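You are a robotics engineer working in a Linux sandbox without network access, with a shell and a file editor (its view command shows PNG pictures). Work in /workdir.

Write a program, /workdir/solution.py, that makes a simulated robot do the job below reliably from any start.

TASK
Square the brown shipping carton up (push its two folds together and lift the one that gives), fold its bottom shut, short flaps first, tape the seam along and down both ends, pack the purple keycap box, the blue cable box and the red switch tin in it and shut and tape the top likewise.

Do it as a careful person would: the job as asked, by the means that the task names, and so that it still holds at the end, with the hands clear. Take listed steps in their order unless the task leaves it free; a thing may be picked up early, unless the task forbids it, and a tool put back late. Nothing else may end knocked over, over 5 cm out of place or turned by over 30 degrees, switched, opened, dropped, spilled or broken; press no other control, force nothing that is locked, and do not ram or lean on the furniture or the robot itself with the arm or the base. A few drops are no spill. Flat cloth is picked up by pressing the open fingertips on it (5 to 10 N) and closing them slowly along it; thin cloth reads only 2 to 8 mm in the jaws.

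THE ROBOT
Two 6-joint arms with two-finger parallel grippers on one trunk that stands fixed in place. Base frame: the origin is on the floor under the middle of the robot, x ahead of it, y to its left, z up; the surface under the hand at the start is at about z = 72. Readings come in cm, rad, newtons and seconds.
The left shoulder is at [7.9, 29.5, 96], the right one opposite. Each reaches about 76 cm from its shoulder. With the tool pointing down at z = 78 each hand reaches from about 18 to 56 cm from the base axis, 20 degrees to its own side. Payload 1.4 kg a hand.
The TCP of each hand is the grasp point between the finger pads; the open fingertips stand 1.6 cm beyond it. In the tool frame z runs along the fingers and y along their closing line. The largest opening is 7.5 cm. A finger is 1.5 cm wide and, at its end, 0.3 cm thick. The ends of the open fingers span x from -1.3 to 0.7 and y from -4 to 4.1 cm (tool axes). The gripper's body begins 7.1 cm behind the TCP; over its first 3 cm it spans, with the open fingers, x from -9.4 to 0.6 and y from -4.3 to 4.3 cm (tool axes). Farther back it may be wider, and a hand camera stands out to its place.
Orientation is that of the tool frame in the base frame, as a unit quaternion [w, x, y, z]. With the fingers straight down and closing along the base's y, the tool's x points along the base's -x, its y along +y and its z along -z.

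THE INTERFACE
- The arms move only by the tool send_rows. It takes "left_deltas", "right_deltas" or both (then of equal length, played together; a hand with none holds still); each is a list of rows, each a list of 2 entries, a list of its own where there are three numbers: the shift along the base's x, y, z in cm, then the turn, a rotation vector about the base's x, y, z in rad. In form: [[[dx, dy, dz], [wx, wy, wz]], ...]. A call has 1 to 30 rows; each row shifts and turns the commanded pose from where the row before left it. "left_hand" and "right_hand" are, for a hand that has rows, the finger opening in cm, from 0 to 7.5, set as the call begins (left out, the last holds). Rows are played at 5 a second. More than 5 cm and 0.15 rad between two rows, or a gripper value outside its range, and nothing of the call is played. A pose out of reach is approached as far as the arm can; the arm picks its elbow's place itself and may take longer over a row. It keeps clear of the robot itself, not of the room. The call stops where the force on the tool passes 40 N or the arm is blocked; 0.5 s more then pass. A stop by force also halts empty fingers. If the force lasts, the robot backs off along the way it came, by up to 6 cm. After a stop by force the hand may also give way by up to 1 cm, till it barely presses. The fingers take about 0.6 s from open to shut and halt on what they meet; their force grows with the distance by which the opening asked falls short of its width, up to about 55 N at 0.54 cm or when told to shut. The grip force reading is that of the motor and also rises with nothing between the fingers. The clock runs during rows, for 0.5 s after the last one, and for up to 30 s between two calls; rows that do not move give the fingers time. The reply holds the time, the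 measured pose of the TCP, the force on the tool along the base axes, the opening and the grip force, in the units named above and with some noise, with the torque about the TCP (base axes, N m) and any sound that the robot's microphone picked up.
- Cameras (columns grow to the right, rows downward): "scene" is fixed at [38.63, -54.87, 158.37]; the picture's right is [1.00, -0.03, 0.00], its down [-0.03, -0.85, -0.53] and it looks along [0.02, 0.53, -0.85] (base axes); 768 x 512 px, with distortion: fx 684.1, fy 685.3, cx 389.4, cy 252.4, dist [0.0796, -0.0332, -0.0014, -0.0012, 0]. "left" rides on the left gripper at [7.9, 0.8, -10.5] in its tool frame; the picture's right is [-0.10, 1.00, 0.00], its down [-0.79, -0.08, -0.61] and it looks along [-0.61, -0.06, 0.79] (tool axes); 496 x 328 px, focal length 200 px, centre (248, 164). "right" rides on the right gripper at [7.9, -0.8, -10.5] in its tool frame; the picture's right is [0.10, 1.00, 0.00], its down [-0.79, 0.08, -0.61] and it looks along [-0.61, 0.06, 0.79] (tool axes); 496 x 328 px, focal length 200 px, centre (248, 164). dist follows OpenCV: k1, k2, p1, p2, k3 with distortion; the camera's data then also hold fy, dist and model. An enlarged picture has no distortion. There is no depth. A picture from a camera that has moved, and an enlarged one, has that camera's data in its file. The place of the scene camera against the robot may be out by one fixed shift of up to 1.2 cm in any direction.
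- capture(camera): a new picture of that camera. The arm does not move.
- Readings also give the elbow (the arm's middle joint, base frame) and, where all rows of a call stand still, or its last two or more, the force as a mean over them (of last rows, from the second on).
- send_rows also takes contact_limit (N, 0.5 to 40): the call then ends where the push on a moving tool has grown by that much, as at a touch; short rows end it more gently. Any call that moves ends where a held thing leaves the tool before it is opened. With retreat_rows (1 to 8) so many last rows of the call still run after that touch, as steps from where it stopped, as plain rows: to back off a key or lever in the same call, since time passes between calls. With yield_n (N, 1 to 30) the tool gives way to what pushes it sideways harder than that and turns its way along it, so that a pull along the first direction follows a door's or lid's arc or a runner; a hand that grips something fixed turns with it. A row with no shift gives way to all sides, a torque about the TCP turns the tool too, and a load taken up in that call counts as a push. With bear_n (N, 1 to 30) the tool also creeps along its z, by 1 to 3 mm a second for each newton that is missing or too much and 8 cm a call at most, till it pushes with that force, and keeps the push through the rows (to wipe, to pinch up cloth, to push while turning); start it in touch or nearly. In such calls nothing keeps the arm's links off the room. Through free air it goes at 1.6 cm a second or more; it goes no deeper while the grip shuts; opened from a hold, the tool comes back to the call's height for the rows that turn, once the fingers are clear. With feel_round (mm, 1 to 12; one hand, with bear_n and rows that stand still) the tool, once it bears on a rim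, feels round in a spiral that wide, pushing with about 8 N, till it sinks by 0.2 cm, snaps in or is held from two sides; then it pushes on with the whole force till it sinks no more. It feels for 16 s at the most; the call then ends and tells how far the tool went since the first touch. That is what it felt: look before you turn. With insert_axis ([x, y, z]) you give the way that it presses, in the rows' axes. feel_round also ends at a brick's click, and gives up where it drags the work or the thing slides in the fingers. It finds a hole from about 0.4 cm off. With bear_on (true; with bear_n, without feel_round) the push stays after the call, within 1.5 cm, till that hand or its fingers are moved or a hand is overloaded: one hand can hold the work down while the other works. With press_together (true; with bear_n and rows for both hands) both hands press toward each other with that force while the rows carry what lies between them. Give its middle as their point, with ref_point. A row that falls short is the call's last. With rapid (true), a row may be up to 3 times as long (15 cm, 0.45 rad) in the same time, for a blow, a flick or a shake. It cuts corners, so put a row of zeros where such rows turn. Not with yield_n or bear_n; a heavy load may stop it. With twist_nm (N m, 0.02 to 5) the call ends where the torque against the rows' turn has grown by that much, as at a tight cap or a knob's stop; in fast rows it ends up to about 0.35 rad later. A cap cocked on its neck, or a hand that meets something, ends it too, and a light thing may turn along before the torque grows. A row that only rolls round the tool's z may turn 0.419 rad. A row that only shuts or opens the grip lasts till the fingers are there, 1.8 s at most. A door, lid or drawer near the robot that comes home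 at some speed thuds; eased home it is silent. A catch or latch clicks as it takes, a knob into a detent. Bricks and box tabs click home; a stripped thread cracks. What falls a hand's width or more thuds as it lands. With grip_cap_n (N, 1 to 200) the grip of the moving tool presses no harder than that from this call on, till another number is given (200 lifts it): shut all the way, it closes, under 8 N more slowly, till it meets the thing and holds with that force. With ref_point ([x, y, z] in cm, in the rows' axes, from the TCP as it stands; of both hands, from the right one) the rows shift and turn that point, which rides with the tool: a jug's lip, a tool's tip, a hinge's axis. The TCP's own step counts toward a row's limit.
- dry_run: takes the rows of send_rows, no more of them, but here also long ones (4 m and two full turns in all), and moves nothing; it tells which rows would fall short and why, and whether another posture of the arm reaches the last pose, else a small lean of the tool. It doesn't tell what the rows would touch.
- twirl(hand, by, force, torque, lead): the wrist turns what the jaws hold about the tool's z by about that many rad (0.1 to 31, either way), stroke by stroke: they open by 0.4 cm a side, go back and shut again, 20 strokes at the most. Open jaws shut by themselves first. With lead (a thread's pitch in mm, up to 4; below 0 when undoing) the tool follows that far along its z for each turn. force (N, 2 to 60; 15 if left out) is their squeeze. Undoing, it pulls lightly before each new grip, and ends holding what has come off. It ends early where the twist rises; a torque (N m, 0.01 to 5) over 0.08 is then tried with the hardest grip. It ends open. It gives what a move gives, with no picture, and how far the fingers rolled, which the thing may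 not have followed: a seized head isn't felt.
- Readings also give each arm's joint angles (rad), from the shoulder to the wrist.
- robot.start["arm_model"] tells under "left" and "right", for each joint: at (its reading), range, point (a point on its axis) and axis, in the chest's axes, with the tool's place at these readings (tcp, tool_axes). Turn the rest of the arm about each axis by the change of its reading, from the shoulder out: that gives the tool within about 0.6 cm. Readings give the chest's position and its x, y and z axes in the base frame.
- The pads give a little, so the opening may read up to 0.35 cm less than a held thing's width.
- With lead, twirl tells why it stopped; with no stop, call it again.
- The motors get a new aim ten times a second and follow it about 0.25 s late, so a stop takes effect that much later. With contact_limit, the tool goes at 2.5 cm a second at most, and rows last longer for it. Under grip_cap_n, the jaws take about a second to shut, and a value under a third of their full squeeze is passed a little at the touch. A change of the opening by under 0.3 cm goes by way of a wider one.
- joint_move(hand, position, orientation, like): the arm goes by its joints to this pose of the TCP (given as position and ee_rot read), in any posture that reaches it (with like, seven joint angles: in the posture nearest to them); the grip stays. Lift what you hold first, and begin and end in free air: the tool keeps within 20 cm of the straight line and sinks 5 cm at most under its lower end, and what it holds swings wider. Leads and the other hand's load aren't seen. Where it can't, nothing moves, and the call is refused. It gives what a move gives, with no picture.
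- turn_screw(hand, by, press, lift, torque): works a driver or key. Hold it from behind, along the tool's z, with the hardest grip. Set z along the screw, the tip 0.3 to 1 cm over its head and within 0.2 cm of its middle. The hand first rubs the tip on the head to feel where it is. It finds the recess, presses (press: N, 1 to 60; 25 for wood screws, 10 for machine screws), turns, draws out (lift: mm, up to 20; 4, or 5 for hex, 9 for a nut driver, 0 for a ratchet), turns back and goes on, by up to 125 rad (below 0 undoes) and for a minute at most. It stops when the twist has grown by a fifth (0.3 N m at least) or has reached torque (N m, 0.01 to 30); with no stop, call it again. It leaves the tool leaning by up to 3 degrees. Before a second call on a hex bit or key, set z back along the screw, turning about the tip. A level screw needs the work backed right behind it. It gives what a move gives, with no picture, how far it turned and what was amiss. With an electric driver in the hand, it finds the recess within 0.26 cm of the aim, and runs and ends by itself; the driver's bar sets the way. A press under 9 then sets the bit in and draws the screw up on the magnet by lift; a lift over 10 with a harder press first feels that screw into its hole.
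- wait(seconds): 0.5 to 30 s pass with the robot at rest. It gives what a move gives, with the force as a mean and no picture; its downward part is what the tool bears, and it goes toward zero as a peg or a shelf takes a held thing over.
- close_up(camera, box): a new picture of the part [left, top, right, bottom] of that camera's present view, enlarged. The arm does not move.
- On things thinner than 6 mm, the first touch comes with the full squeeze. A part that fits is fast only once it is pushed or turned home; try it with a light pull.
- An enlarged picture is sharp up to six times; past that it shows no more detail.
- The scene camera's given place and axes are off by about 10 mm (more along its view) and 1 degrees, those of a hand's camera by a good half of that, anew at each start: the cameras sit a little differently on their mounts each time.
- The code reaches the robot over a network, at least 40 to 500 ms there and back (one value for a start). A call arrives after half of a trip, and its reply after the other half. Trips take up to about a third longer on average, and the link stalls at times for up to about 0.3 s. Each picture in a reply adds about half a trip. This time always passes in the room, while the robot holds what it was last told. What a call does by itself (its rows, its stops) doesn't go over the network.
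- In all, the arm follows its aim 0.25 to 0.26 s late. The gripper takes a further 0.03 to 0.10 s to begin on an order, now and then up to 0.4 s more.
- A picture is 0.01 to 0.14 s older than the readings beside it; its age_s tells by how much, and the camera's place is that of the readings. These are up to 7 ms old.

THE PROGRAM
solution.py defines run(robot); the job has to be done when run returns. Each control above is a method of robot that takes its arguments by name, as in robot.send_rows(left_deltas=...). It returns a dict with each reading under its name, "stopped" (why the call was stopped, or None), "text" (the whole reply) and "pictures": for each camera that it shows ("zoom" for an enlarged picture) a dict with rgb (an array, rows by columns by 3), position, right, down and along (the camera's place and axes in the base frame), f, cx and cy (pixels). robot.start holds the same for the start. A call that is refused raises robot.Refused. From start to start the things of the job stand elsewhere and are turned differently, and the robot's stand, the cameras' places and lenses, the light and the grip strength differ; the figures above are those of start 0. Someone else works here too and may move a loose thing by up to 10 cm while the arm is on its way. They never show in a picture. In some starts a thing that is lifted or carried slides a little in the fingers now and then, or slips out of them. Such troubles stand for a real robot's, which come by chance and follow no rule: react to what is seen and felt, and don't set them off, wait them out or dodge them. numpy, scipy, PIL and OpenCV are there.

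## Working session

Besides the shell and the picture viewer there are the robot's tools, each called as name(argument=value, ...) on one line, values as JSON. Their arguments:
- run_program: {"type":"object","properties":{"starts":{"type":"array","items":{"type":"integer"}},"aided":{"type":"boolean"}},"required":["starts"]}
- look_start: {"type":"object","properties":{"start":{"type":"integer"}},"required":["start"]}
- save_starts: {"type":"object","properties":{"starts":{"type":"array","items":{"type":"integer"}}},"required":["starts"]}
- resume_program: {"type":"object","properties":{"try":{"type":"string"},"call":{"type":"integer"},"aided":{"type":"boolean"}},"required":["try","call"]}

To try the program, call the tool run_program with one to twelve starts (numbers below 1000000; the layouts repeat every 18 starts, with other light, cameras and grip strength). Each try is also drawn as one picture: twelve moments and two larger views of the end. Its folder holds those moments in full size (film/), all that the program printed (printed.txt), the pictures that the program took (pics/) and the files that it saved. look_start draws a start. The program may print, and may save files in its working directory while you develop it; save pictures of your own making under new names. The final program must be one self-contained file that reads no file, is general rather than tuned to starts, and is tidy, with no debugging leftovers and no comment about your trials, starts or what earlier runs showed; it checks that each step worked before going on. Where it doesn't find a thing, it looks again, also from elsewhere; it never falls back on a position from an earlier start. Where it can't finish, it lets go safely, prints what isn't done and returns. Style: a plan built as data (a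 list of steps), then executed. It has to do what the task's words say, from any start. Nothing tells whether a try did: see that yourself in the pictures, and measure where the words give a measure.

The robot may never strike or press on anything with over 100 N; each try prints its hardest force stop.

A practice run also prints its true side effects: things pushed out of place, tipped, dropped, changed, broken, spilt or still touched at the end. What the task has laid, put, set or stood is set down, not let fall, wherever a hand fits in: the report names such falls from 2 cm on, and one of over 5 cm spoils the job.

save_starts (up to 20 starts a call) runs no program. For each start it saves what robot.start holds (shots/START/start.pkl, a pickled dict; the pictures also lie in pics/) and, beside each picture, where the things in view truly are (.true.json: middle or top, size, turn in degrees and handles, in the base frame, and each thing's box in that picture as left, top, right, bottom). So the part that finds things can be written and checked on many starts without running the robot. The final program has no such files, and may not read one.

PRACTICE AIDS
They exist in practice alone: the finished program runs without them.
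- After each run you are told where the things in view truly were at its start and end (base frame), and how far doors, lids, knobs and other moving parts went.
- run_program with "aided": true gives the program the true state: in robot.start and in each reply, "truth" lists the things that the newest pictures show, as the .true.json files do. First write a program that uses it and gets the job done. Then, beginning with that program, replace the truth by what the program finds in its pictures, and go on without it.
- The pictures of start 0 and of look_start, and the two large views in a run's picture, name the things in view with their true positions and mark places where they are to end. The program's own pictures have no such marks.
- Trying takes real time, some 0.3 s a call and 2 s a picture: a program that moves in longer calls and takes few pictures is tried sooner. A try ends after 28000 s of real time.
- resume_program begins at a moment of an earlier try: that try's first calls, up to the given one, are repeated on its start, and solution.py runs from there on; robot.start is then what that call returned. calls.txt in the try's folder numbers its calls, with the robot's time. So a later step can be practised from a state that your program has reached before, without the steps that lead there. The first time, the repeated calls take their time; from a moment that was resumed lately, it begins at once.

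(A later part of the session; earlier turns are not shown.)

run_program(starts=[262,264,254,265,269,280,272], aided=true)

```text
start 262: the program ran to its end; ended at 287 s after 161 calls; force stops 0; side effects: none; picture: runs/096_start262/film.png
truly, at the start (base frame, cm): brown shipping carton middle [44.5, -6.3, 73.1], turned -91.0 degrees; purple keycap box middle [36.7, 18.2, 74.4], turned 145.0 degrees; brown shipping carton inside top [40.3, -6.3, 80.7], turned -91.0 degrees; blue cable box middle [50.1, 26.3, 74.4], turned 38.0 degrees; red switch tin middle [54.0, 14.3, 75.0], turned -171.0 degrees; brown shipping carton left bottom flap middle [36.3, -3.2, 73.7], turned to 0.0 degrees (shut 90.0, open 0.0); brown shipping carton front bottom flap middle [35.8, -6.2, 73.1], turned to 0.0 degrees (shut 90.0, open 0.0); brown shipping carton back bottom flap middle [35.5, -21.1, 74.0], turned to 0.0 degrees (shut 90.0, open 0.0); brown shipping carton left wall middle [44.5, -3.3, 73.7], turned to 2.0 degrees (shut 90.0, open 0.0); brown shipping carton right bottom flap middle [35.8, -24.2, 73.3], turned to -0.0 degrees (shut 90.0, open 0.0); brown shipping carton back wall middle [44.1, -21.3, 74.0], turned to 178.0 degrees (shut 90.0, open 0.0); packing board middle [47.3, -13.9, 72.4], turned -91.0 degrees; brown shipping carton left top flap middle [52.8, -3.5, 73.7], turned to 0.0 degrees (shut 90.0, open 0.0); brown shipping carton right wall middle [44.1, -24.4, 73.3], turned to 2.0 degrees (shut 90.0, open 0.0); brown shipping carton front top flap middle [53.1, -6.5, 73.1], turned to 0.0 degrees (shut 90.0, open 0.0); brown shipping carton back top flap middle [52.8, -21.5, 74.0], turned to 0.0 degrees (shut 90.0, open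 0.0)
truly, at the end (base frame, cm): purple keycap box middle [36.7, 18.2, 74.4], turned 145.0 degrees; brown shipping carton inside top [40.1, -6.2, 80.7], turned -92.0 degrees; blue cable box middle [50.1, 26.3, 74.4], turned 38.0 degrees; red switch tin middle [54.0, 14.3, 75.0], turned -171.0 degrees; folded blue shorts middle [37.0, -86.8, 72.7], turned -91.0 degrees; folded blue shorts middle [38.5, -87.0, 74.3], turned -89.0 degrees; folded purple t-shirt middle [39.5, 59.9, 75.1], turned -89.0 degrees; folded purple t-shirt middle [39.2, 60.2, 73.0], turned -91.0 degrees; brown shipping carton right bottom flap middle [35.6, -24.0, 73.3], turned to 0.0 degrees (shut 90.0, open 0.0); brown shipping carton back bottom flap middle [35.3, -21.0, 74.0], turned to 0.0 degrees (shut 90.0, open 0.0); yellow tray middle [62.2, -65.5, 73.5], turned -90.0 degrees; brown shipping carton right wall middle [43.9, -24.3, 73.3], turned to 2.0 degrees (shut 90.0, open 0.0)
truly, parts that move: brown shipping carton left bottom flap turns from 90 (shut) to 0 (open) degrees: 0 at the start, 0 to 0 on the way, 0 at the end; brown shipping carton front bottom flap turns from 90 (shut) to 0 (open) degrees: 0 at the start, 0 to 0 on the way, 0 at the end; brown shipping carton back bottom flap turns from 90 (shut) to 0 (open) degrees: 0 at the start, 0 to 0 on the way, 0 at the end; brown shipping carton left wall turns from 90 (shut) to 0 (open) degrees: 2 at the start, 2 to 2 on the way, 2 at the end; brown shipping carton right bottom flap turns from 90 (shut) to 0 (open) degrees: -0 at the start, -0 to -0 on the way, 0 at the end; brown shipping carton back wall turns from 90 (shut) to 0 (open) degrees: 178 at the start, 178 to 178 on the way, 178 at the end; brown shipping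 carton left top flap turns from 90 (shut) to 0 (open) degrees: 0 at the start, 0 to 0 on the way, 0 at the end; brown shipping carton right wall turns from 90 (shut) to 0 (open) degrees: 2 at the start, 2 to 2 on the way, 2 at the end
#40 cal 17 0.91 [ 44.1 -13.8  -1.2  47.1 -13.8  -1.2] [ 0.3 -0.3  0.6  1.5  0.7  1. ] [-0.9 -0.   1.5  0.4  0.7 -2.2] T? [ 44.3 -13.8  73.5] -1 t0
#61 gun True [ 0.7  1.2 -0. ] 1.915648168020482
#70 low way [8, 8, 9, 10, 10, 12, 13, 14, 15, 16, 18, 19, 20, 22]
#72 DROPPED
#85 fallen [ 57.2 -28.3 204.9   5.3 -31.9 -89.3] 0.55 [68.3, -27.5, 75.8]
drop 0 [ 57. -28. 205.   5. -32. -89.] #87 closely [ 57.5 -28.1 204.4   5.4 -31.6 -99.9]
#87 tow -80 [-15, 90] 1.1 T [ 44.1 -13.8  73.5] -2 t0 w178 b 0 0 0? 0? t 0 0 0 0
#92 tow gap 0.0
#106 fallen [ 56.8 -27.7 201.8   5.9 -33.2 -98.6] 0.53 [68.3, -27.5, 75.8]
towed [ 57. -28. 202.   6. -33. -99.] #110 closely [ 59.6 -31.6 214.2   9.2 -40.1 -23.4]
#110 tow -80 [-15, 90] 1.1 T [ 44.1 -13.8  73.5] -2 t0 w178 b 0 0 0? 0? t 0 0 0 0
#115 tow gap 0.0
#129 fallen [ 56.4 -27.4 191.3   6.9 -35.1 -61.1] 0.51 [68.3, -27.5, 75.8]
T Trouble('the tape gun has fallen so that it cannot be taken')
#129 TROUBLE #129 the tape gun has fallen so that it cannot be taken [('turn_gun', 1575), ('have_gun_at', 1568), ('move_gun', 1551)] T [ 44.1 -13.8  73.5] -2 t0 w178 b 0 0 0? 0? t 0 0 0? 0
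#145 fallen [ 63.7 -27.  131.    2.7 -23.1 -91.7] 0.48 [68.3, -27.5, 75.8]
drop 0 [ 64. -27. 131.   3. -23. -92.] T Trouble('the tape gun is not in the hand')
#153 TROUBLE #153 the tape gun is not in the hand [('turn_gun', 1575), ('have_gun_at', 1568), ('move_gun', 1555)] T? [ 44.1 -13.8  73.5] -2 t0 w178 b 0 0 0? 0? t 0 0 0 0

start 264: the program ran to its end; ended at 350 s after 166 calls; force stops 0; side effects: none; picture: runs/096_start264/film.png
truly, at the start (base frame, cm): brown shipping carton middle [40.3, -2.2, 73.1], turned -93.0 degrees; purple keycap box middle [42.1, 16.5, 74.4], turned 171.0 degrees; brown shipping carton inside top [36.1, -1.9, 80.7], turned -93.0 degrees; blue cable box middle [46.9, 29.9, 74.5], turned -113.0 degrees; red switch tin middle [60.3, 24.0, 75.0], turned -89.0 degrees; brown shipping carton front bottom flap middle [31.7, -1.7, 73.1], turned to 0.0 degrees (shut 90.0, open 0.0); brown shipping carton left bottom flap middle [32.3, 1.3, 73.7], turned to 0.0 degrees (shut 90.0, open 0.0); brown shipping carton back bottom flap middle [30.8, -16.6, 74.0], turned to 0.0 degrees (shut 90.0, open 0.0); brown shipping carton left wall middle [40.5, 0.8, 73.7], turned to 2.0 degrees (shut 90.0, open 0.0); brown shipping carton back wall middle [39.4, -17.2, 74.0], turned to 178.0 degrees (shut 90.0, open 0.0); packing board middle [42.9, -9.9, 72.4], turned -93.0 degrees; brown shipping carton left top flap middle [48.8, 0.3, 73.7], turned to 0.0 degrees (shut 90.0, open 0.0); brown shipping carton front top flap middle [49.0, -2.7, 73.1], turned to 0.0 degrees (shut 90.0, open 0.0); brown shipping carton back top flap middle [48.1, -17.7, 74.0], turned to 0.0 degrees (shut 90.0, open 0.0); red tape gun middle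 [39.5, -38.5, 75.8], turned 2.0 degrees
truly, at the end (base frame, cm): purple keycap box middle [42.1, 16.5, 74.4], turned 171.0 degrees; blue cable box middle [46.9, 29.9, 74.5], turned -113.0 degrees; red switch tin middle [60.3, 24.0, 75.0], turned -89.0 degrees; red tape gun middle [42.6, -44.7, 75.8], turned 50.0 degrees; yellow tray middle [57.1, -65.7, 73.5], turned -90.0 degrees; brown shipping carton right bottom flap middle [30.9, -19.6, 73.3], turned to -0.0 degrees (shut 90.0, open 0.0); brown shipping carton back wall middle [39.3, -17.1, 74.0], turned to 178.0 degrees (shut 90.0, open 0.0); brown shipping carton back top flap middle [47.9, -17.7, 74.0], turned to 0.0 degrees (shut 90.0, open 0.0); brown shipping carton back bottom flap middle [30.7, -16.6, 74.0], turned to 0.0 degrees (shut 90.0, open 0.0); folded blue shorts middle [33.5, -87.0, 74.3], turned -89.0 degrees; folded blue shorts middle [32.0, -86.8, 72.7], turned -91.0 degrees; folded purple t-shirt middle [34.5, 59.9, 75.1], turned -89.0 degrees; folded purple t-shirt middle [34.2, 60.2, 73.0], turned -91.0 degrees; packing board middle [42.9, -9.9, 72.4], turned -93.0 degrees; blue shorts middle [57.1, -87.3, 73.9], its own corners (two of the hem, then the upper outer ends) [[55.3, -86.2, 72.2], [64.0, -98.5, 73.1], [67.6, -82.4, 73.6], [66.2, -88.2, 72.1]], the middle of its top edge [65.8, -86.2, 72.9], 31% lying open
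truly, parts that move: brown shipping carton front bottom flap turns from 90 (shut) to 0 (open) degrees: 0 at the start, 0 to 0 on the way, 0 at the end; brown shipping carton left bottom flap turns from 90 (shut) to 0 (open) degrees: 0 at the start, 0 to 0 on the way, 0 at the end; brown shipping carton back bottom flap turns from 90 (shut) to 0 (open) degrees: 0 at the start, 0 to 0 on the way, 0 at the end; brown shipping carton left wall turns from 90 (shut) to 0 (open) degrees: 2 at the start, 2 to 2 on the way, 2 at the end; brown shipping carton back wall turns from 90 (shut) to 0 (open) degrees: 178 at the start, 178 to 178 on the way, 178 at the end; brown shipping carton left top flap turns from 90 (shut) to 0 (open) degrees: 0 at the start, 0 to 0 on the way, 0 at the end; brown shipping carton front top flap turns from 90 (shut) to 0 (open) degrees: 0 at the start, 0 to 0 on the way, 0 at the end; brown shipping carton back top flap turns from 90 (shut) to 0 (open) degrees: 0 at the start, 0 to 0 on the way, 0 at the end
#46 cal 16 0.91 [ 39.6  -9.8  -3.5  42.7 -10.2  -3.5] [-0.1 -0.5  1.3 -1.3  3.3  0.4] [-0.2 -0.5  1.9 -2.  -1.5  1.7] T? [39.8 -9.7 73.5] -3 t0 w1
#67 gun True [ 1.1 -0.   0. ] -0.9714784679935562
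#75 low way [8, 8, 9, 9, 10, 12, 15, 16, 19, 20, 18, 19, 25, 22]
#77 DROPPED
#90 fallen [ 57.5 -47.3  87.5   2.7 -22.9 -93.5] 0.60 [56.7, -50.7, 77.7]
drop 0 [ 57. -47.  88.   3. -23. -94.] T Trouble('the tape gun stands out of reach')
#90 TROUBLE #90 the tape gun stands out of reach [('tow_gun', 1519)] T [39.8 -9.7 73.5] -3 t0 w178 b 0? 0 0? 0? t 0? 0 0? 0?
#105 fallen [ 57.3 -47.5  88.1   2.4 -22.3 -89.8] 0.62 [56.7, -50.7, 77.7]
drop 0 [ 57. -47.  88.   2. -22. -90.] #116 low way [9, 10, 10, 10, 9, 9, 9, 9, 9, 8, 8, 8, 8, 8]
#124 gun True [1.8 0.9 0. ] -0.22698672368544237
OK
#132 low way [8, 8, 9, 9, 10, 12, 14, 16, 19, 20, 18, 19, 20, 22]
#134 DROPPED
#147 fallen [ 56.7 -41.5 105.4   2.5 -17.4 -44.8] 0.60 [58.7, -43.9, 78.3]
drop 1 [ 57. -41. 105.   3. -17. -45.] #158 low way [9, 9, 9, 9, 9, 9, 9, 9, 9, 8, 8, 8, 8, 8]
#166 gun True [1.3 1.1 0. ] 5.129399862565755
OK

start 254: the program ran to its end; ended at 222 s after 117 calls; force stops 0; side effects: none; picture: runs/096_start254/film.png
truly, at the start (base frame, cm): brown shipping carton middle [45.0, -8.3, 73.1], turned -93.0 degrees; purple keycap box middle [39.6, 21.6, 74.4], turned -46.0 degrees; brown shipping carton inside top [40.8, -8.1, 80.7], turned -93.0 degrees; blue cable box middle [66.3, 14.8, 74.7], turned -93.0 degrees; red switch tin middle [58.4, 8.2, 75.0], turned -68.0 degrees; brown shipping carton back bottom flap middle [35.6, -22.8, 74.0], turned to 0.0 degrees (shut 90.0, open 0.0); brown shipping carton front bottom flap middle [36.4, -7.8, 73.1], turned to 0.0 degrees (shut 90.0, open 0.0); brown shipping carton left bottom flap middle [36.9, -4.9, 73.7], turned to 0.0 degrees (shut 90.0, open 0.0); brown shipping carton back wall middle [44.3, -23.2, 74.0], turned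 to 178.0 degrees (shut 90.0, open 0.0); brown shipping carton right bottom flap middle [35.9, -25.8, 73.3], turned to -0.0 degrees (shut 90.0, open 0.0); brown shipping carton left wall middle [45.1, -5.2, 73.7], turned to 2.0 degrees (shut 90.0, open 0.0); packing board middle [47.6, -15.9, 72.4], turned -93.0 degrees; brown shipping carton right wall middle [44.1, -26.3, 73.3], turned to 2.0 degrees (shut 90.0, open 0.0); brown shipping carton back top flap middle [52.9, -23.6, 74.0], turned to 0.0 degrees (shut 90.0, open 0.0); brown shipping carton front top flap middle [53.6, -8.7, 73.1], turned to 0.0 degrees (shut 90.0, open 0.0); brown shipping carton left top flap middle [53.4, -5.6, 73.7], turned to 0.0 degrees (shut 90.0, open 0.0)
truly, at the end (base frame, cm): purple keycap box middle [39.6, 21.6, 74.4], turned -46.0 degrees; brown shipping carton inside top [40.8, -8.0, 80.7], turned -93.0 degrees; blue cable box middle [66.3, 14.8, 74.7], turned -93.0 degrees; red switch tin middle [58.4, 8.2, 75.0], turned -68.0 degrees; folded purple t-shirt middle [39.5, 59.9, 75.1], turned -89.0 degrees; folded purple t-shirt middle [39.2, 60.2, 73.0], turned -91.0 degrees
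truly, parts that move: brown shipping carton back bottom flap turns from 90 (shut) to 0 (open) degrees: 0 at the start, 0 to 0 on the way, 0 at the end; brown shipping carton front bottom flap turns from 90 (shut) to 0 (open) degrees: 0 at the start, 0 to 0 on the way, -0 at the end; brown shipping carton left bottom flap turns from 90 (shut) to 0 (open) degrees: 0 at the start, 0 to 0 on the way, 0 at the end; brown shipping carton back wall turns from 90 (shut) to 0 (open) degrees: 178 at the start, 178 to 178 on the way, 178 at the end; brown shipping carton right bottom flap turns from 90 (shut) to 0 (open) degrees: -0 at the start, -0 to -0 on the way, 0 at the end; brown shipping carton left wall turns from 90 (shut) to 0 (open) degrees: 2 at the start, 2 to 2 on the way, 2 at the end; brown shipping carton right wall turns from 90 (shut) to 0 (open) degrees: 2 at the start, 2 to 2 on the way, 2 at the end; brown shipping carton back top flap turns from 90 (shut) to 0 (open) degrees: 0 at the start, 0 to 0.5 on the way, 0.4 at the end
#38 cal 17 0.90 [ 44.4 -15.8  -2.7  47.5 -16.   -2.6] [-0.1  0.   0.1  2.5  1.8  0.9] [-0.6 -0.8  2.5 -0.2  0.3  0.5] T?? [ 44.6 -15.8  73.5] -3 t
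#59 gun True [1.  0.7 0. ] 0.290622755809423
#68 low way [8, 8, 9, 10, 10, 12, 13, 14, 15, 16, 18, 19, 20, 22]
#70 DROPPED
#83 fallen [ 63.8 -24.4 117.9   1.7  -5.4  31.1] 0.50 [66.8, -26.6, 75.8]
drop 0 [ 64. -24. 118.   2.  -5.  31.] T Trouble('the tape gun has fallen so that it cannot be taken')
#85 TROUBLE #85 the tape gun has fallen so that it cannot be taken [('turn_gun', 1575), ('have_gun_at', 1568), ('move_gun', 1551)] T? [ 44.6 -15.8  73.5] -3 t0 w178 b 0 0 0? 0 t 0 0 0 0
#101 fallen [  63.3  -25.2  133.3    2.8  -20.9 -121.3] 0.49 [66.8, -26.6, 75.8]
drop 0 [  63.  -25.  133.    3.  -21. -121.] T Trouble('the tape gun is not in the hand')
#110 TROUBLE #110 the tape gun is not in the hand [('turn_gun', 1575), ('have_gun_at', 1568), ('move_gun', 1555)] T? [ 44.6 -15.8  73.5] -3 t0 w178 b 0 0 0? 0? t 0 0 0 0

start 265: the program ran to its end; ended at 395 s after 189 calls; force stops 0; side effects: none; picture: runs/096_start265/film.png
truly, at the start (base frame, cm): brown shipping carton middle [38.5, -13.6, 73.1], turned -88.0 degrees; purple keycap box middle [40.3, 8.5, 74.4], turned 102.0 degrees; brown shipping carton inside top [34.3, -13.7, 80.7], turned -88.0 degrees; blue cable box middle [58.6, 2.8, 74.7], turned -100.0 degrees; red switch tin middle [29.1, 11.1, 75.0], turned 50.0 degrees; brown shipping carton back bottom flap middle [30.4, -28.8, 74.0], turned to 0.0 degrees (shut 90.0, open 0.0); brown shipping carton back wall middle [39.0, -28.5, 74.0], turned to 178.0 degrees (shut 90.0, open 0.0); brown shipping carton front bottom flap middle [29.9, -13.8, 73.1], turned to 0.0 degrees (shut 90.0, open 0.0); brown shipping carton left bottom flap middle [30.2, -10.8, 73.7], turned to 0.0 degrees (shut 90.0, open 0.0); packing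 board middle [41.8, -21.0, 72.4], turned -88.0 degrees; brown shipping carton right bottom flap middle [30.9, -31.8, 73.3], turned to -0.0 degrees (shut 90.0, open 0.0); brown shipping carton left wall middle [38.5, -10.5, 73.7], turned to 2.0 degrees (shut 90.0, open 0.0); brown shipping carton right wall middle [39.1, -31.6, 73.3], turned to 2.0 degrees (shut 90.0, open 0.0); brown shipping carton back top flap middle [47.6, -28.3, 74.0], turned to 0.0 degrees (shut 90.0, open 0.0); brown shipping carton front top flap middle [47.2, -13.3, 73.1], turned to 0.0 degrees (shut 90.0, open 0.0); brown shipping carton left top flap middle [46.7, -10.3, 73.7], turned to 0.0 degrees (shut 90.0, open 0.0)
truly, at the end (base frame, cm): purple keycap box middle [40.3, 8.5, 74.4], turned 102.0 degrees; brown shipping carton inside top [33.9, -13.3, 80.7], turned -87.0 degrees; blue cable box middle [58.6, 2.8, 74.7], turned -100.0 degrees; red switch tin middle [29.1, 11.1, 75.0], turned 50.0 degrees; folded purple t-shirt middle [34.5, 54.9, 75.1], turned -89.0 degrees; folded purple t-shirt middle [34.2, 55.2, 73.0], turned -91.0 degrees
truly, parts that move: brown shipping carton back bottom flap turns from 90 (shut) to 0 (open) degrees: 0 at the start, 0 to 0.1 on the way, 0.1 at the end; brown shipping carton back wall turns from 90 (shut) to 0 (open) degrees: 178 at the start, 178 to 178 on the way, 178 at the end; brown shipping carton front bottom flap turns from 90 (shut) to 0 (open) degrees: 0 at the start, 0 to 0.1 on the way, 0.1 at the end; brown shipping carton left bottom flap turns from 90 (shut) to 0 (open) degrees: 0 at the start, 0 to 0.1 on the way, 0.1 at the end; brown shipping carton right bottom flap turns from 90 (shut) to 0 (open) degrees: -0 at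 the start, -0 to 0.1 on the way, 0.1 at the end; brown shipping carton left wall turns from 90 (shut) to 0 (open) degrees: 2 at the start, 2 to 2 on the way, 2 at the end; brown shipping carton right wall turns from 90 (shut) to 0 (open) degrees: 2 at the start, 2 to 2 on the way, 2 at the end; brown shipping carton back top flap turns from 90 (shut) to 0 (open) degrees: 0 at the start, 0 to 0.5 on the way, 0.5 at the end
#36 cal 15 0.90 [ 38.9 -21.    1.4  42.1 -20.9   1.1] [ 0.9  0.8  0.8 -5.6  1.3 -3.5] [-0.6 -0.3  2.1 -5.5 -0.1 -0. ] T?? [ 38.8 -21.1  73.5] 2 t0
#57 gun True [ 1.3  0.3 -0. ] 0.31947137052957686
#66 low way [8, 8, 9, 10, 10, 12, 13, 14, 15, 16, 18, 26, 27, 27]
#68 DROPPED
#81 fallen [ 60.2 -33.5 117.1   2.5 -22.  -89. ] 0.55 [60.9, -37.4, 77.6]
drop 0 [ 60. -33. 117.   2. -22. -89.] #83 closely [ 58.8 -33.9 120.7   3.1 -23.  -91.4]
#83 tow 0 [-45, 90] 1.5 T? [ 38.6 -20.8  73.5] 2 t0 w178 b 0 0 0? 0 t 0 0 0 0
#88 tow gap 5.54
  [90] stopped in row 26 (right hand): the held thing left the tool; the commanded pose is now the measured one
  [96] right hand out of reach, approached as far as the arm can: row 5 (row 5: joint 4 at its end (1 is at the shoulder); short by 0.9 cm and 0.035 rad)
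#105 fallen [ 75.1 -79.4 323.2   2.3  26.5 -10.5] 0.34 [53.8, -50.9, 75.6]
#115 fallen [ 75.1 -79.4 323.2   2.3  26.5 -10.5] 0.34 [53.8, -50.9, 75.6]
towed [ 75. -79. 323.   2.  26. -10.] #126 fallen [ 50.6 -51.2 161.4  -0.   -4.3   4.3] 0.27 [53.8, -50.9, 75.6]
#136 fallen [ 75.6 -73.2 331.1   2.8  31.  -16.8] 0.32 [53.8, -50.9, 75.6]
T Trouble('the tape gun has fallen so that it cannot be taken')
#136 TROUBLE #136 the tape gun has fallen so that it cannot be taken [('turn_gun', 1575), ('have_gun_at', 1568), ('move_gun', 1551)] T? [ 38.6 -20.8  73.5] 2 t0 w178 b 0 0 0? 0? t 0 0 0? 0?
#152 fallen [ 75.5 -80.5 328.5   2.3  26.6  -8.3] 0.31 [53.8, -50.9, 75.6]
#162 fallen [ 75.5 -80.5 328.5   2.3  26.6  -8.3] 0.31 [53.8, -50.9, 75.6]
drop 0 [ 75. -81. 328.   2.  27.  -8.] #173 fallen [ 76.7 -78.6 319.5   1.6  24.5 -15.4] 0.25 [53.8, -50.9, 75.6]
#183 fallen [ 49.9 -51.2 160.3   0.7  -6.    7.8] 0.28 [53.8, -50.9, 75.6]
T Trouble('the tape gun is not to be seen')
#183 TROUBLE #183 the tape gun is not to be seen [('turn_gun', 1575), ('have_gun_at', 1566), ('find', 1174)] T? [ 38.6 -20.8  73.5] 2 t0 w178 b 0 0 0? 0? t 0 0 0? 0?

start 269: the program ran to its end; ended at 311 s after 146 calls; force stops 0; side effects: none; picture: runs/096_start269/film.png
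truly, at the start (base frame, cm): brown shipping carton middle [34.0, -5.8, 73.1], turned -90.0 degrees; purple keycap box middle [36.7, 23.8, 74.4], turned -54.0 degrees; brown shipping carton inside top [29.8, -5.8, 80.7], turned -90.0 degrees; blue cable box middle [44.5, 11.5, 74.7], turned -34.0 degrees; red switch tin middle [51.9, 21.0, 75.0], turned -50.0 degrees; brown shipping carton back wall middle [34.0, -20.8, 74.0], turned to 178.0 degrees (shut 90.0, open 0.0); brown shipping carton left wall middle [34.0, -2.8, 73.7], turned to 2.0 degrees (shut 90.0, open 0.0); packing board middle [37.0, -13.3, 72.4], turned -90.0 degrees; brown shipping carton front bottom flap middle [25.4, -5.8, 73.1], turned to 0.0 degrees (shut 90.0, open 0.0); brown shipping carton back bottom flap middle [25.3, -20.8, 74.0], turned to 0.0 degrees (shut 90.0, open 0.0); brown shipping carton left bottom flap middle [25.8, -2.8, 73.7], turned to 0.0 degrees (shut 90.0, open 0.0); brown shipping carton right wall middle [33.9, -23.8, 73.3], turned to 2.0 degrees (shut 90.0, open 0.0); brown shipping carton right bottom flap middle [25.7, -23.8, 73.3], turned to -0.0 degrees (shut 90.0, open 0.0); brown shipping carton front top flap middle [42.7, -5.9, 73.1], turned to 0.0 degrees (shut 90.0, open 0.0); brown shipping carton back top flap middle [42.6, -20.8, 74.0], turned to 0.0 degrees (shut 90.0, open 0.0); brown shipping carton left top flap middle [42.3, -2.8, 73.7], turned to 0.0 degrees (shut 90.0, open 0.0)
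truly, at the end (base frame, cm): purple keycap box middle [36.7, 23.8, 74.4], turned -54.0 degrees; brown shipping carton inside top [29.8, -5.8, 80.7], turned -90.0 degrees; blue cable box middle [44.5, 11.5, 74.7], turned -34.0 degrees; red switch tin middle [51.9, 21.0, 75.0], turned -50.0 degrees; folded purple t-shirt middle [29.5, 59.9, 75.1], turned -89.0 degrees; folded purple t-shirt middle [29.2, 60.2, 73.0], turned -91.0 degrees
truly, parts that move: brown shipping carton back wall turns from 90 (shut) to 0 (open) degrees: 178 at the start, 178 to 178 on the way, 178 at the end; brown shipping carton left wall turns from 90 (shut) to 0 (open) degrees: 2 at the start, 2 to 2 on the way, 2 at the end; brown shipping carton front bottom flap turns from 90 (shut) to 0 (open) degrees: 0 at the start, 0 to 0 on the way, 0 at the end; brown shipping carton back bottom flap turns from 90 (shut) to 0 (open) degrees: 0 at the start, 0 to 0 on the way, 0 at the end; brown shipping carton left bottom flap turns from 90 (shut) to 0 (open) degrees: 0 at the start, 0 to 0 on the way, 0 at the end; brown shipping carton right wall turns from 90 (shut) to 0 (open) degrees: 2 at the start, 2 to 2 on the way, 2 at the end; brown shipping carton right bottom flap turns from 90 (shut) to 0 (open) degrees: -0 at the start, -0 to -0 on the way, -0 at the end; brown shipping carton front top flap turns from 90 (shut) to 0 (open) degrees: 0 at the start, 0 to 0 on the way, 0 at the end
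#37 cal 17 0.90 [ 33.8 -13.2  -0.5  36.9 -13.3  -0.4] [ 0.2  0.1  0.2  0.5  0.5 -1.1] [-0.   0.4  0.2 -0.5 -0.5 -1. ] T? [ 34.  -13.3  73.5] 0 t0 
#58 gun True [ 0.7  0.2 -0. ] 0.3427337040705183
#66 low way [8, 8, 9, 10, 10, 12, 13, 14, 15, 16, 18, 19, 24, 22]
#68 DROPPED
#81 fallen [ 58.9 -44.1 114.2   2.9 -23.9 -91.4] 0.53 [60.1, -47.2, 77.6]
drop 0 [ 59. -44. 114.   3. -24. -91.] #83 closely [ 58.8 -42.7 113.    2.7 -23.  -89.6]
#83 tow 0 [-30, 90] 1.5 T [ 34.  -13.3  73.5] 0 t0 w178 b 0 0? 0? 0? t 0 0 0? 0
#87 tow gap 5.56
#102 fallen [ 48.9 -40.5 113.3   3.2 -24.7 -91.2] 0.55 [50.2, -44.0, 77.6]
towed [ 49. -41. 113.   3. -25. -91.] T Trouble('the tape gun is not in the hand')
#111 TROUBLE #111 the tape gun is not in the hand [('turn_gun', 1575), ('have_gun_at', 1568), ('move_gun', 1555)] T [ 34.  -13.3  73.5] 0 t0 w178 b 0 0? 0? 0? t 0 0 0? 0?
#129 fallen [ 51.8 -39.4 117.4   3.  -23.7 -95.2] 0.54 [53.0, -42.3, 77.6]
drop 0 [ 52. -39. 117.   3. -24. -95.]   [140] stopped in row 4 (right hand): the held thing left the tool; the commanded pose is now the measured one
T Trouble('stopped in row 4 (right hand): the held thing left the tool; 
#140 TROUBLE #140 stopped in row 4 (right hand): the held thing left the tool; the commanded pose is now the [('turn_gun', 1575), ('have_gun_at', 1568), ('move_gun', 1557)] T? [ 34.  -13.3  73.5] 0 t0 w178 b 0 0 0? 0? t 0 0 0? 0?

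start 280: the program ran to its end; ended at 593 s after 278 calls; force stops 0; side effects: order tape gun on the floor; picture: runs/096_start280/film.png
truly, at the start (base frame, cm): purple keycap box middle [36.7, 18.2, 74.4], turned 145.0 degrees; brown shipping carton inside top [40.3, -6.2, 80.7], turned -91.0 degrees; blue cable box middle [50.1, 26.3, 74.4], turned 38.0 degrees; red switch tin middle [54.0, 14.4, 75.0], turned -171.0 degrees; brown shipping carton front bottom flap middle [35.8, -6.1, 73.1], turned to 0.0 degrees (shut 90.0, open 0.0); brown shipping carton left bottom flap middle [36.3, -3.1, 73.7], turned to 0.0 degrees (shut 90.0, open 0.0); brown shipping carton back bottom flap middle [35.5, -21.1, 74.0], turned to 0.0 degrees (shut 90.0, open 0.0); brown shipping carton right bottom flap middle [35.8, -24.1, 73.3], turned to -0.0 degrees (shut 90.0, open 0.0); brown shipping carton left wall middle [44.5, -3.3, 73.7], turned to 2.0 degrees (shut 90.0, open 0.0); brown shipping carton back wall middle [44.1, -21.3, 74.0], turned to 178.0 degrees (shut 90.0, open 0.0); brown shipping carton right wall middle [44.1, -24.3, 73.3], turned to 2.0 degrees (shut 90.0, open 0.0); packing board middle [47.3, -13.9, 72.4], turned -91.0 degrees; brown shipping carton left top flap middle [52.8, -3.5, 73.7], turned to 0.0 degrees (shut 90.0, open 0.0); brown shipping carton front top flap middle [53.1, -6.5, 73.1], turned to 0.0 degrees (shut 90.0, open 0.0); brown shipping carton back top flap middle [52.8, -21.5, 74.0], turned to 0.0 degrees (shut 90.0, open 0.0); brown shipping carton right top flap middle [52.3, -24.5, 73.3], turned to -0.0 degrees (shut 90.0, open 0.0)
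truly, at the end (base frame, cm): purple keycap box middle [36.7, 18.2, 74.4], turned 145.0 degrees; brown shipping carton inside top [43.9, -4.2, 80.7], turned -110.0 degrees; blue cable box middle [50.1, 26.3, 74.4], turned 38.0 degrees; red switch tin middle [54.0, 14.4, 75.0], turned -171.0 degrees; folded purple t-shirt middle [39.5, 59.9, 75.1], turned -89.0 degrees; folded purple t-shirt middle [39.2, 60.3, 73.0], turned -91.0 degrees
truly, parts that move: brown shipping carton front bottom flap turns from 90 (shut) to 0 (open) degrees: 0 at the start, 0 to 0 on the way, 0 at the end; brown shipping carton left bottom flap turns from 90 (shut) to 0 (open) degrees: 0 at the start, 0 to 0 on the way, 0 at the end; brown shipping carton back bottom flap turns from 90 (shut) to 0 (open) degrees: 0 at the start, 0 to 0 on the way, 0 at the end; brown shipping carton right bottom flap turns from 90 (shut) to 0 (open) degrees: -0 at the start, -0 to 0.1 on the way, 0.1 at the end; brown shipping carton left wall turns from 90 (shut) to 0 (open) degrees: 2 at the start, 2 to 2 on the way, 2 at the end; brown shipping carton back wall turns from 90 (shut) to 0 (open) degrees: 178 at the start, 178 to 178 on the way, 178 at the end; brown shipping carton right wall turns from 90 (shut) to 0 (open) degrees: 2 at the start, 2 to 2 on the way, 2 at the end; brown shipping carton left top flap turns from 90 (shut) to 0 (open) degrees: 0 at the start, 0 to 0 on the way, 0 at the end
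#39 cal 17 0.91 [ 44.2 -13.5  -1.3  47.3 -13.6  -1.2] [0.3 0.1 0.3 1.7 0.7 1. ] [-0.7 -0.6  2.4 -0.   0.7 -2.1] T? [ 44.3 -13.8  73.5] -1 t0
#60 gun True [1.3 0.9 0. ] 1.097786973306306
#69 low way [8, 8, 9, 10, 10, 12, 13, 14, 15, 16, 18, 19, 20, 22]
#72 DROPPED
#85 fallen [ 63.5 -19.9 111.6   0.2  -3.8   8.9] 0.53 [65.2, -23.0, 75.8]
drop 0 [ 64. -20. 112.   0.  -4.   9.] #96 low way [10, 9, 9, 9, 9, 9, 8, 8, 8, 8, 8, 8, 8, 8]
#104 gun False [1.1 1.1 0. ] 1.243137935535664
OK
#112 low way [8, 8, 9, 10, 10, 12, 13, 14, 15, 16, 18, 19, 20, 22]
#114 DROPPED
#127 fallen [ 61.7 -28.3 129.8   2.9 -23.6 -93.6] 0.49 [64.4, -32.5, 77.6]
drop 1 [ 62. -28. 130.   3. -24. -94.] #129 closely [ 61.2 -28.6 130.9   2.9 -23.8 -90.2]
#129 tow 0 [-30, 90] 1.5 T [ 44.2 -13.8  73.5] -1 t0 w178 b 0 0 0? 0? t 0 0 0 0
#134 tow gap 5.57
  [136] stopped in row 19 (right hand): the held thing left the tool; the commanded pose is now the measured one
#150 fallen [ 55.7 -35.2 180.    3.5 -24.6 -77.4] 0.40 [60.8, -34.4, 77.6]
#160 fallen [ 55.7 -35.2 180.    3.5 -24.6 -77.4] 0.40 [60.8, -34.4, 77.6]
towed [ 56. -35. 180.   3. -25. -77.] #164 closely [ 57.6 -33.7 176.7   3.  -23.9 -91.3]
#164 tow -40 [-15, 90] 1.3 T [ 44.7 -13.2  73.5] -11 t0 w178 b 0 0 0? 0? t 0 0 0 0
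#169 tow gap 5.38
#184 fallen [ 49.3 -38.3 142.9   2.6 -22.5 -93.6] 0.56 [52.1, -40.8, 77.8]
T Trouble('the tape gun is not in the hand')
#191 TROUBLE #191 the tape gun is not in the hand [('turn_gun', 1575), ('have_gun_at', 1568), ('move_gun', 1555)] T [ 45.2 -12.7  73.5] -20 t0 w178 b 0 0 0? 0? t 0 0 0 0
  [199] heard: thud, thud
#208 fallen [ 69.8 -70.5 128.8   6.5 -22.2  16.7] 0.18 [8.9, -53.1, 104.6]
#218 fallen [ 49.5   4.8 234.4  11.5 -47.2   2.7] 0.36 [8.9, -53.1, 104.6]
drop 1 [ 50.   5. 234.  12. -47.   3.] #230 fallen [ 46.3   5.8 217.3   9.8 -37.1  13.4] 0.34 [8.9, -53.1, 104.6]
#240 fallen [ 45.5   6.2 224.9   6.  -34.5 -89.4] 0.36 [8.9, -53.1, 104.6]
#242 closely [ 44.5   6.4 221.    5.9 -33.3 -91.2]
#242 tow -100 [-30, 90] 1.0 T? [ 45.2 -12.7  73.5] -20 t0 w178 b 0 0 0 0 t 0 0 0 0
#247 tow gap 0.0
#261 fallen [ 80.1 -68.  297.2   2.   13.2 -28.9] 0.26 [8.9, -53.1, 104.6]
#271 fallen [ 48.7   3.9 231.6   8.8 -36.2  -4.2] 0.35 [8.9, -53.1, 104.6]
T Trouble('the tape gun has fallen so that it cannot be taken')
#271 TROUBLE #271 the tape gun has fallen so that it cannot be taken [('turn_gun', 1575), ('have_gun_at', 1568), ('move_gun', 1551)] T? [ 45.2 -12.7  73.5] -20 t0 w178 b 0 0 0 0 t 0 0 0 0

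start 272: the program ran to its end; ended at 314 s after 169 calls; force stops 1, the hardest at 40 N; side effects: none; picture: runs/096_start272/film.png
truly, at the start (base frame, cm): brown shipping carton middle [45.0, -8.3, 73.1], turned -93.0 degrees; purple keycap box middle [39.6, 21.6, 74.4], turned -46.0 degrees; brown shipping carton inside top [40.8, -8.1, 80.7], turned -93.0 degrees; blue cable box middle [66.3, 14.8, 74.7], turned -93.0 degrees; red switch tin middle [58.4, 8.2, 75.0], turned -68.0 degrees; brown shipping carton back bottom flap middle [35.6, -22.8, 74.0], turned to 0.0 degrees (shut 90.0, open 0.0); brown shipping carton front bottom flap middle [36.4, -7.8, 73.1], turned to 0.0 degrees (shut 90.0, open 0.0); brown shipping carton back wall middle [44.3, -23.2, 74.0], turned to 178.0 degrees (shut 90.0, open 0.0); brown shipping carton left bottom flap middle [36.9, -4.9, 73.7], turned to 0.0 degrees (shut 90.0, open 0.0); packing board middle [47.6, -15.9, 72.4], turned -93.0 degrees; brown shipping carton left wall middle [45.1, -5.2, 73.7], turned to 2.0 degrees (shut 90.0, open 0.0); brown shipping carton back top flap middle [52.9, -23.6, 74.0], turned to 0.0 degrees (shut 90.0, open 0.0); brown shipping carton front top flap middle [53.6, -8.7, 73.1], turned to 0.0 degrees (shut 90.0, open 0.0); brown shipping carton left top flap middle [53.4, -5.6, 73.7], turned to 0.0 degrees (shut 90.0, open 0.0); red tape gun middle [44.6, -44.6, 75.8], turned 2.0 degrees
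truly, at the end (base frame, cm): brown shipping carton middle [47.8, -8.0, 73.1], turned -113.0 degrees; purple keycap box middle [39.6, 21.6, 74.4], turned -46.0 degrees; brown shipping carton inside top [44.0, -6.4, 80.7], turned -113.0 degrees; blue cable box middle [66.3, 14.8, 74.7], turned -93.0 degrees; red switch tin middle [58.4, 8.2, 75.0], turned -68.0 degrees; red tape gun middle [43.7, -50.1, 75.8], turned 43.0 degrees; folded purple t-shirt middle [39.5, 59.9, 75.1], turned -89.0 degrees; folded purple t-shirt middle [39.2, 60.2, 73.0], turned -91.0 degrees
truly, parts that move: brown shipping carton back bottom flap turns from 90 (shut) to 0 (open) degrees: 0 at the start, 0 to 0 on the way, 0 at the end; brown shipping carton front bottom flap turns from 90 (shut) to 0 (open) degrees: 0 at the start, 0 to 0 on the way, -0 at the end; brown shipping carton back wall turns from 90 (shut) to 0 (open) degrees: 178 at the start, 178 to 178 on the way, 178 at the end; brown shipping carton left bottom flap turns from 90 (shut) to 0 (open) degrees: 0 at the start, 0 to 0 on the way, 0 at the end; brown shipping carton left wall turns from 90 (shut) to 0 (open) degrees: 2 at the start, 2 to 2 on the way, 2 at the end; brown shipping carton back top flap turns from 90 (shut) to 0 (open) degrees: 0 at the start, 0 to 0.5 on the way, 0.4 at the end; brown shipping carton front top flap turns from 90 (shut) to 0 (open) degrees: 0 at the start, 0 to 0 on the way, 0 at the end; brown shipping carton left top flap turns from 90 (shut) to 0 (open) degrees: 0 at the start, 0 to 0 on the way, 0 at the end
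#35 cal 17 0.90 [ 44.4 -15.8  -2.5  47.5 -16.   -2.4] [0.  0.5 0.  2.4 1.8 0.8] [-0.1 -0.6  2.7 -0.4  0.4  0.2] T? [ 44.6 -15.8  73.5] -3 t0
#56 gun True [1.  0.7 0. ] 0.009968759868883126
#65 low way [8, 8, 9, 10, 10, 12, 13, 14, 15, 16, 18, 19, 20, 22]
#67 DROPPED
#80 fallen [ 55.  -22.7 121.4   2.6  49.7 -95.9] 0.67 [55.4, -24.7, 82.6]
drop 0 [ 55. -23. 121.   3.  50. -96.] #82 closely [ 55.1 -23.1 123.7   3.   48.5 -95.1]
#82 tow 0 [-15, 90] 1.5 T [ 44.5 -15.7  73.6] -3 t2 w178 b 0? 0 0 0 t 0? 0 0 0
#86 tow gap 5.47
#101 fallen [ 51.7 -48.3 116.4   2.6 -22.8 -91.9] 0.53 [52.6, -51.4, 77.7]
towed [ 52. -48. 116.   3. -23. -92.] #112 low way [10, 10, 10, 10, 10, 10, 10, 10, 10, 9, 9, 8, 8, 8]
#120 gun True [ 1.1 -0.1  0. ] -0.15327370702343046
OK
#129 low way [8, 8, 9, 10, 10, 12, 13, 14, 15, 16, 18, 19, 20, 22]
#131 DROPPED
#144 fallen [ 64.8 -23.9 118.    0.4  -4.4  10.6] 0.53 [66.4, -26.2, 75.8]
drop 1 [ 65. -24. 118.   0.  -4.  11.]   [159] stopped in row 2 (right hand): the force on the tool passed its limit at 40 N (the readings are from after the stop); the commanded pose is now the measured one
T Trouble('stopped in row 2 (right hand): the force on the tool passed i
#159 TROUBLE #159 stopped in row 2 (right hand): the force on the tool passed its limit at 40 N (the reading [('turn_gun', 1575), ('have_gun_at', 1568), ('move_gun', 1559)] T [ 44.8 -14.9  73.5] -23 t0 w178 b 0? 0 0? 0? t 0 0 0? 0?
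drop 1 [ 46. -48.  44.  -0.   0.   0.] OK
```

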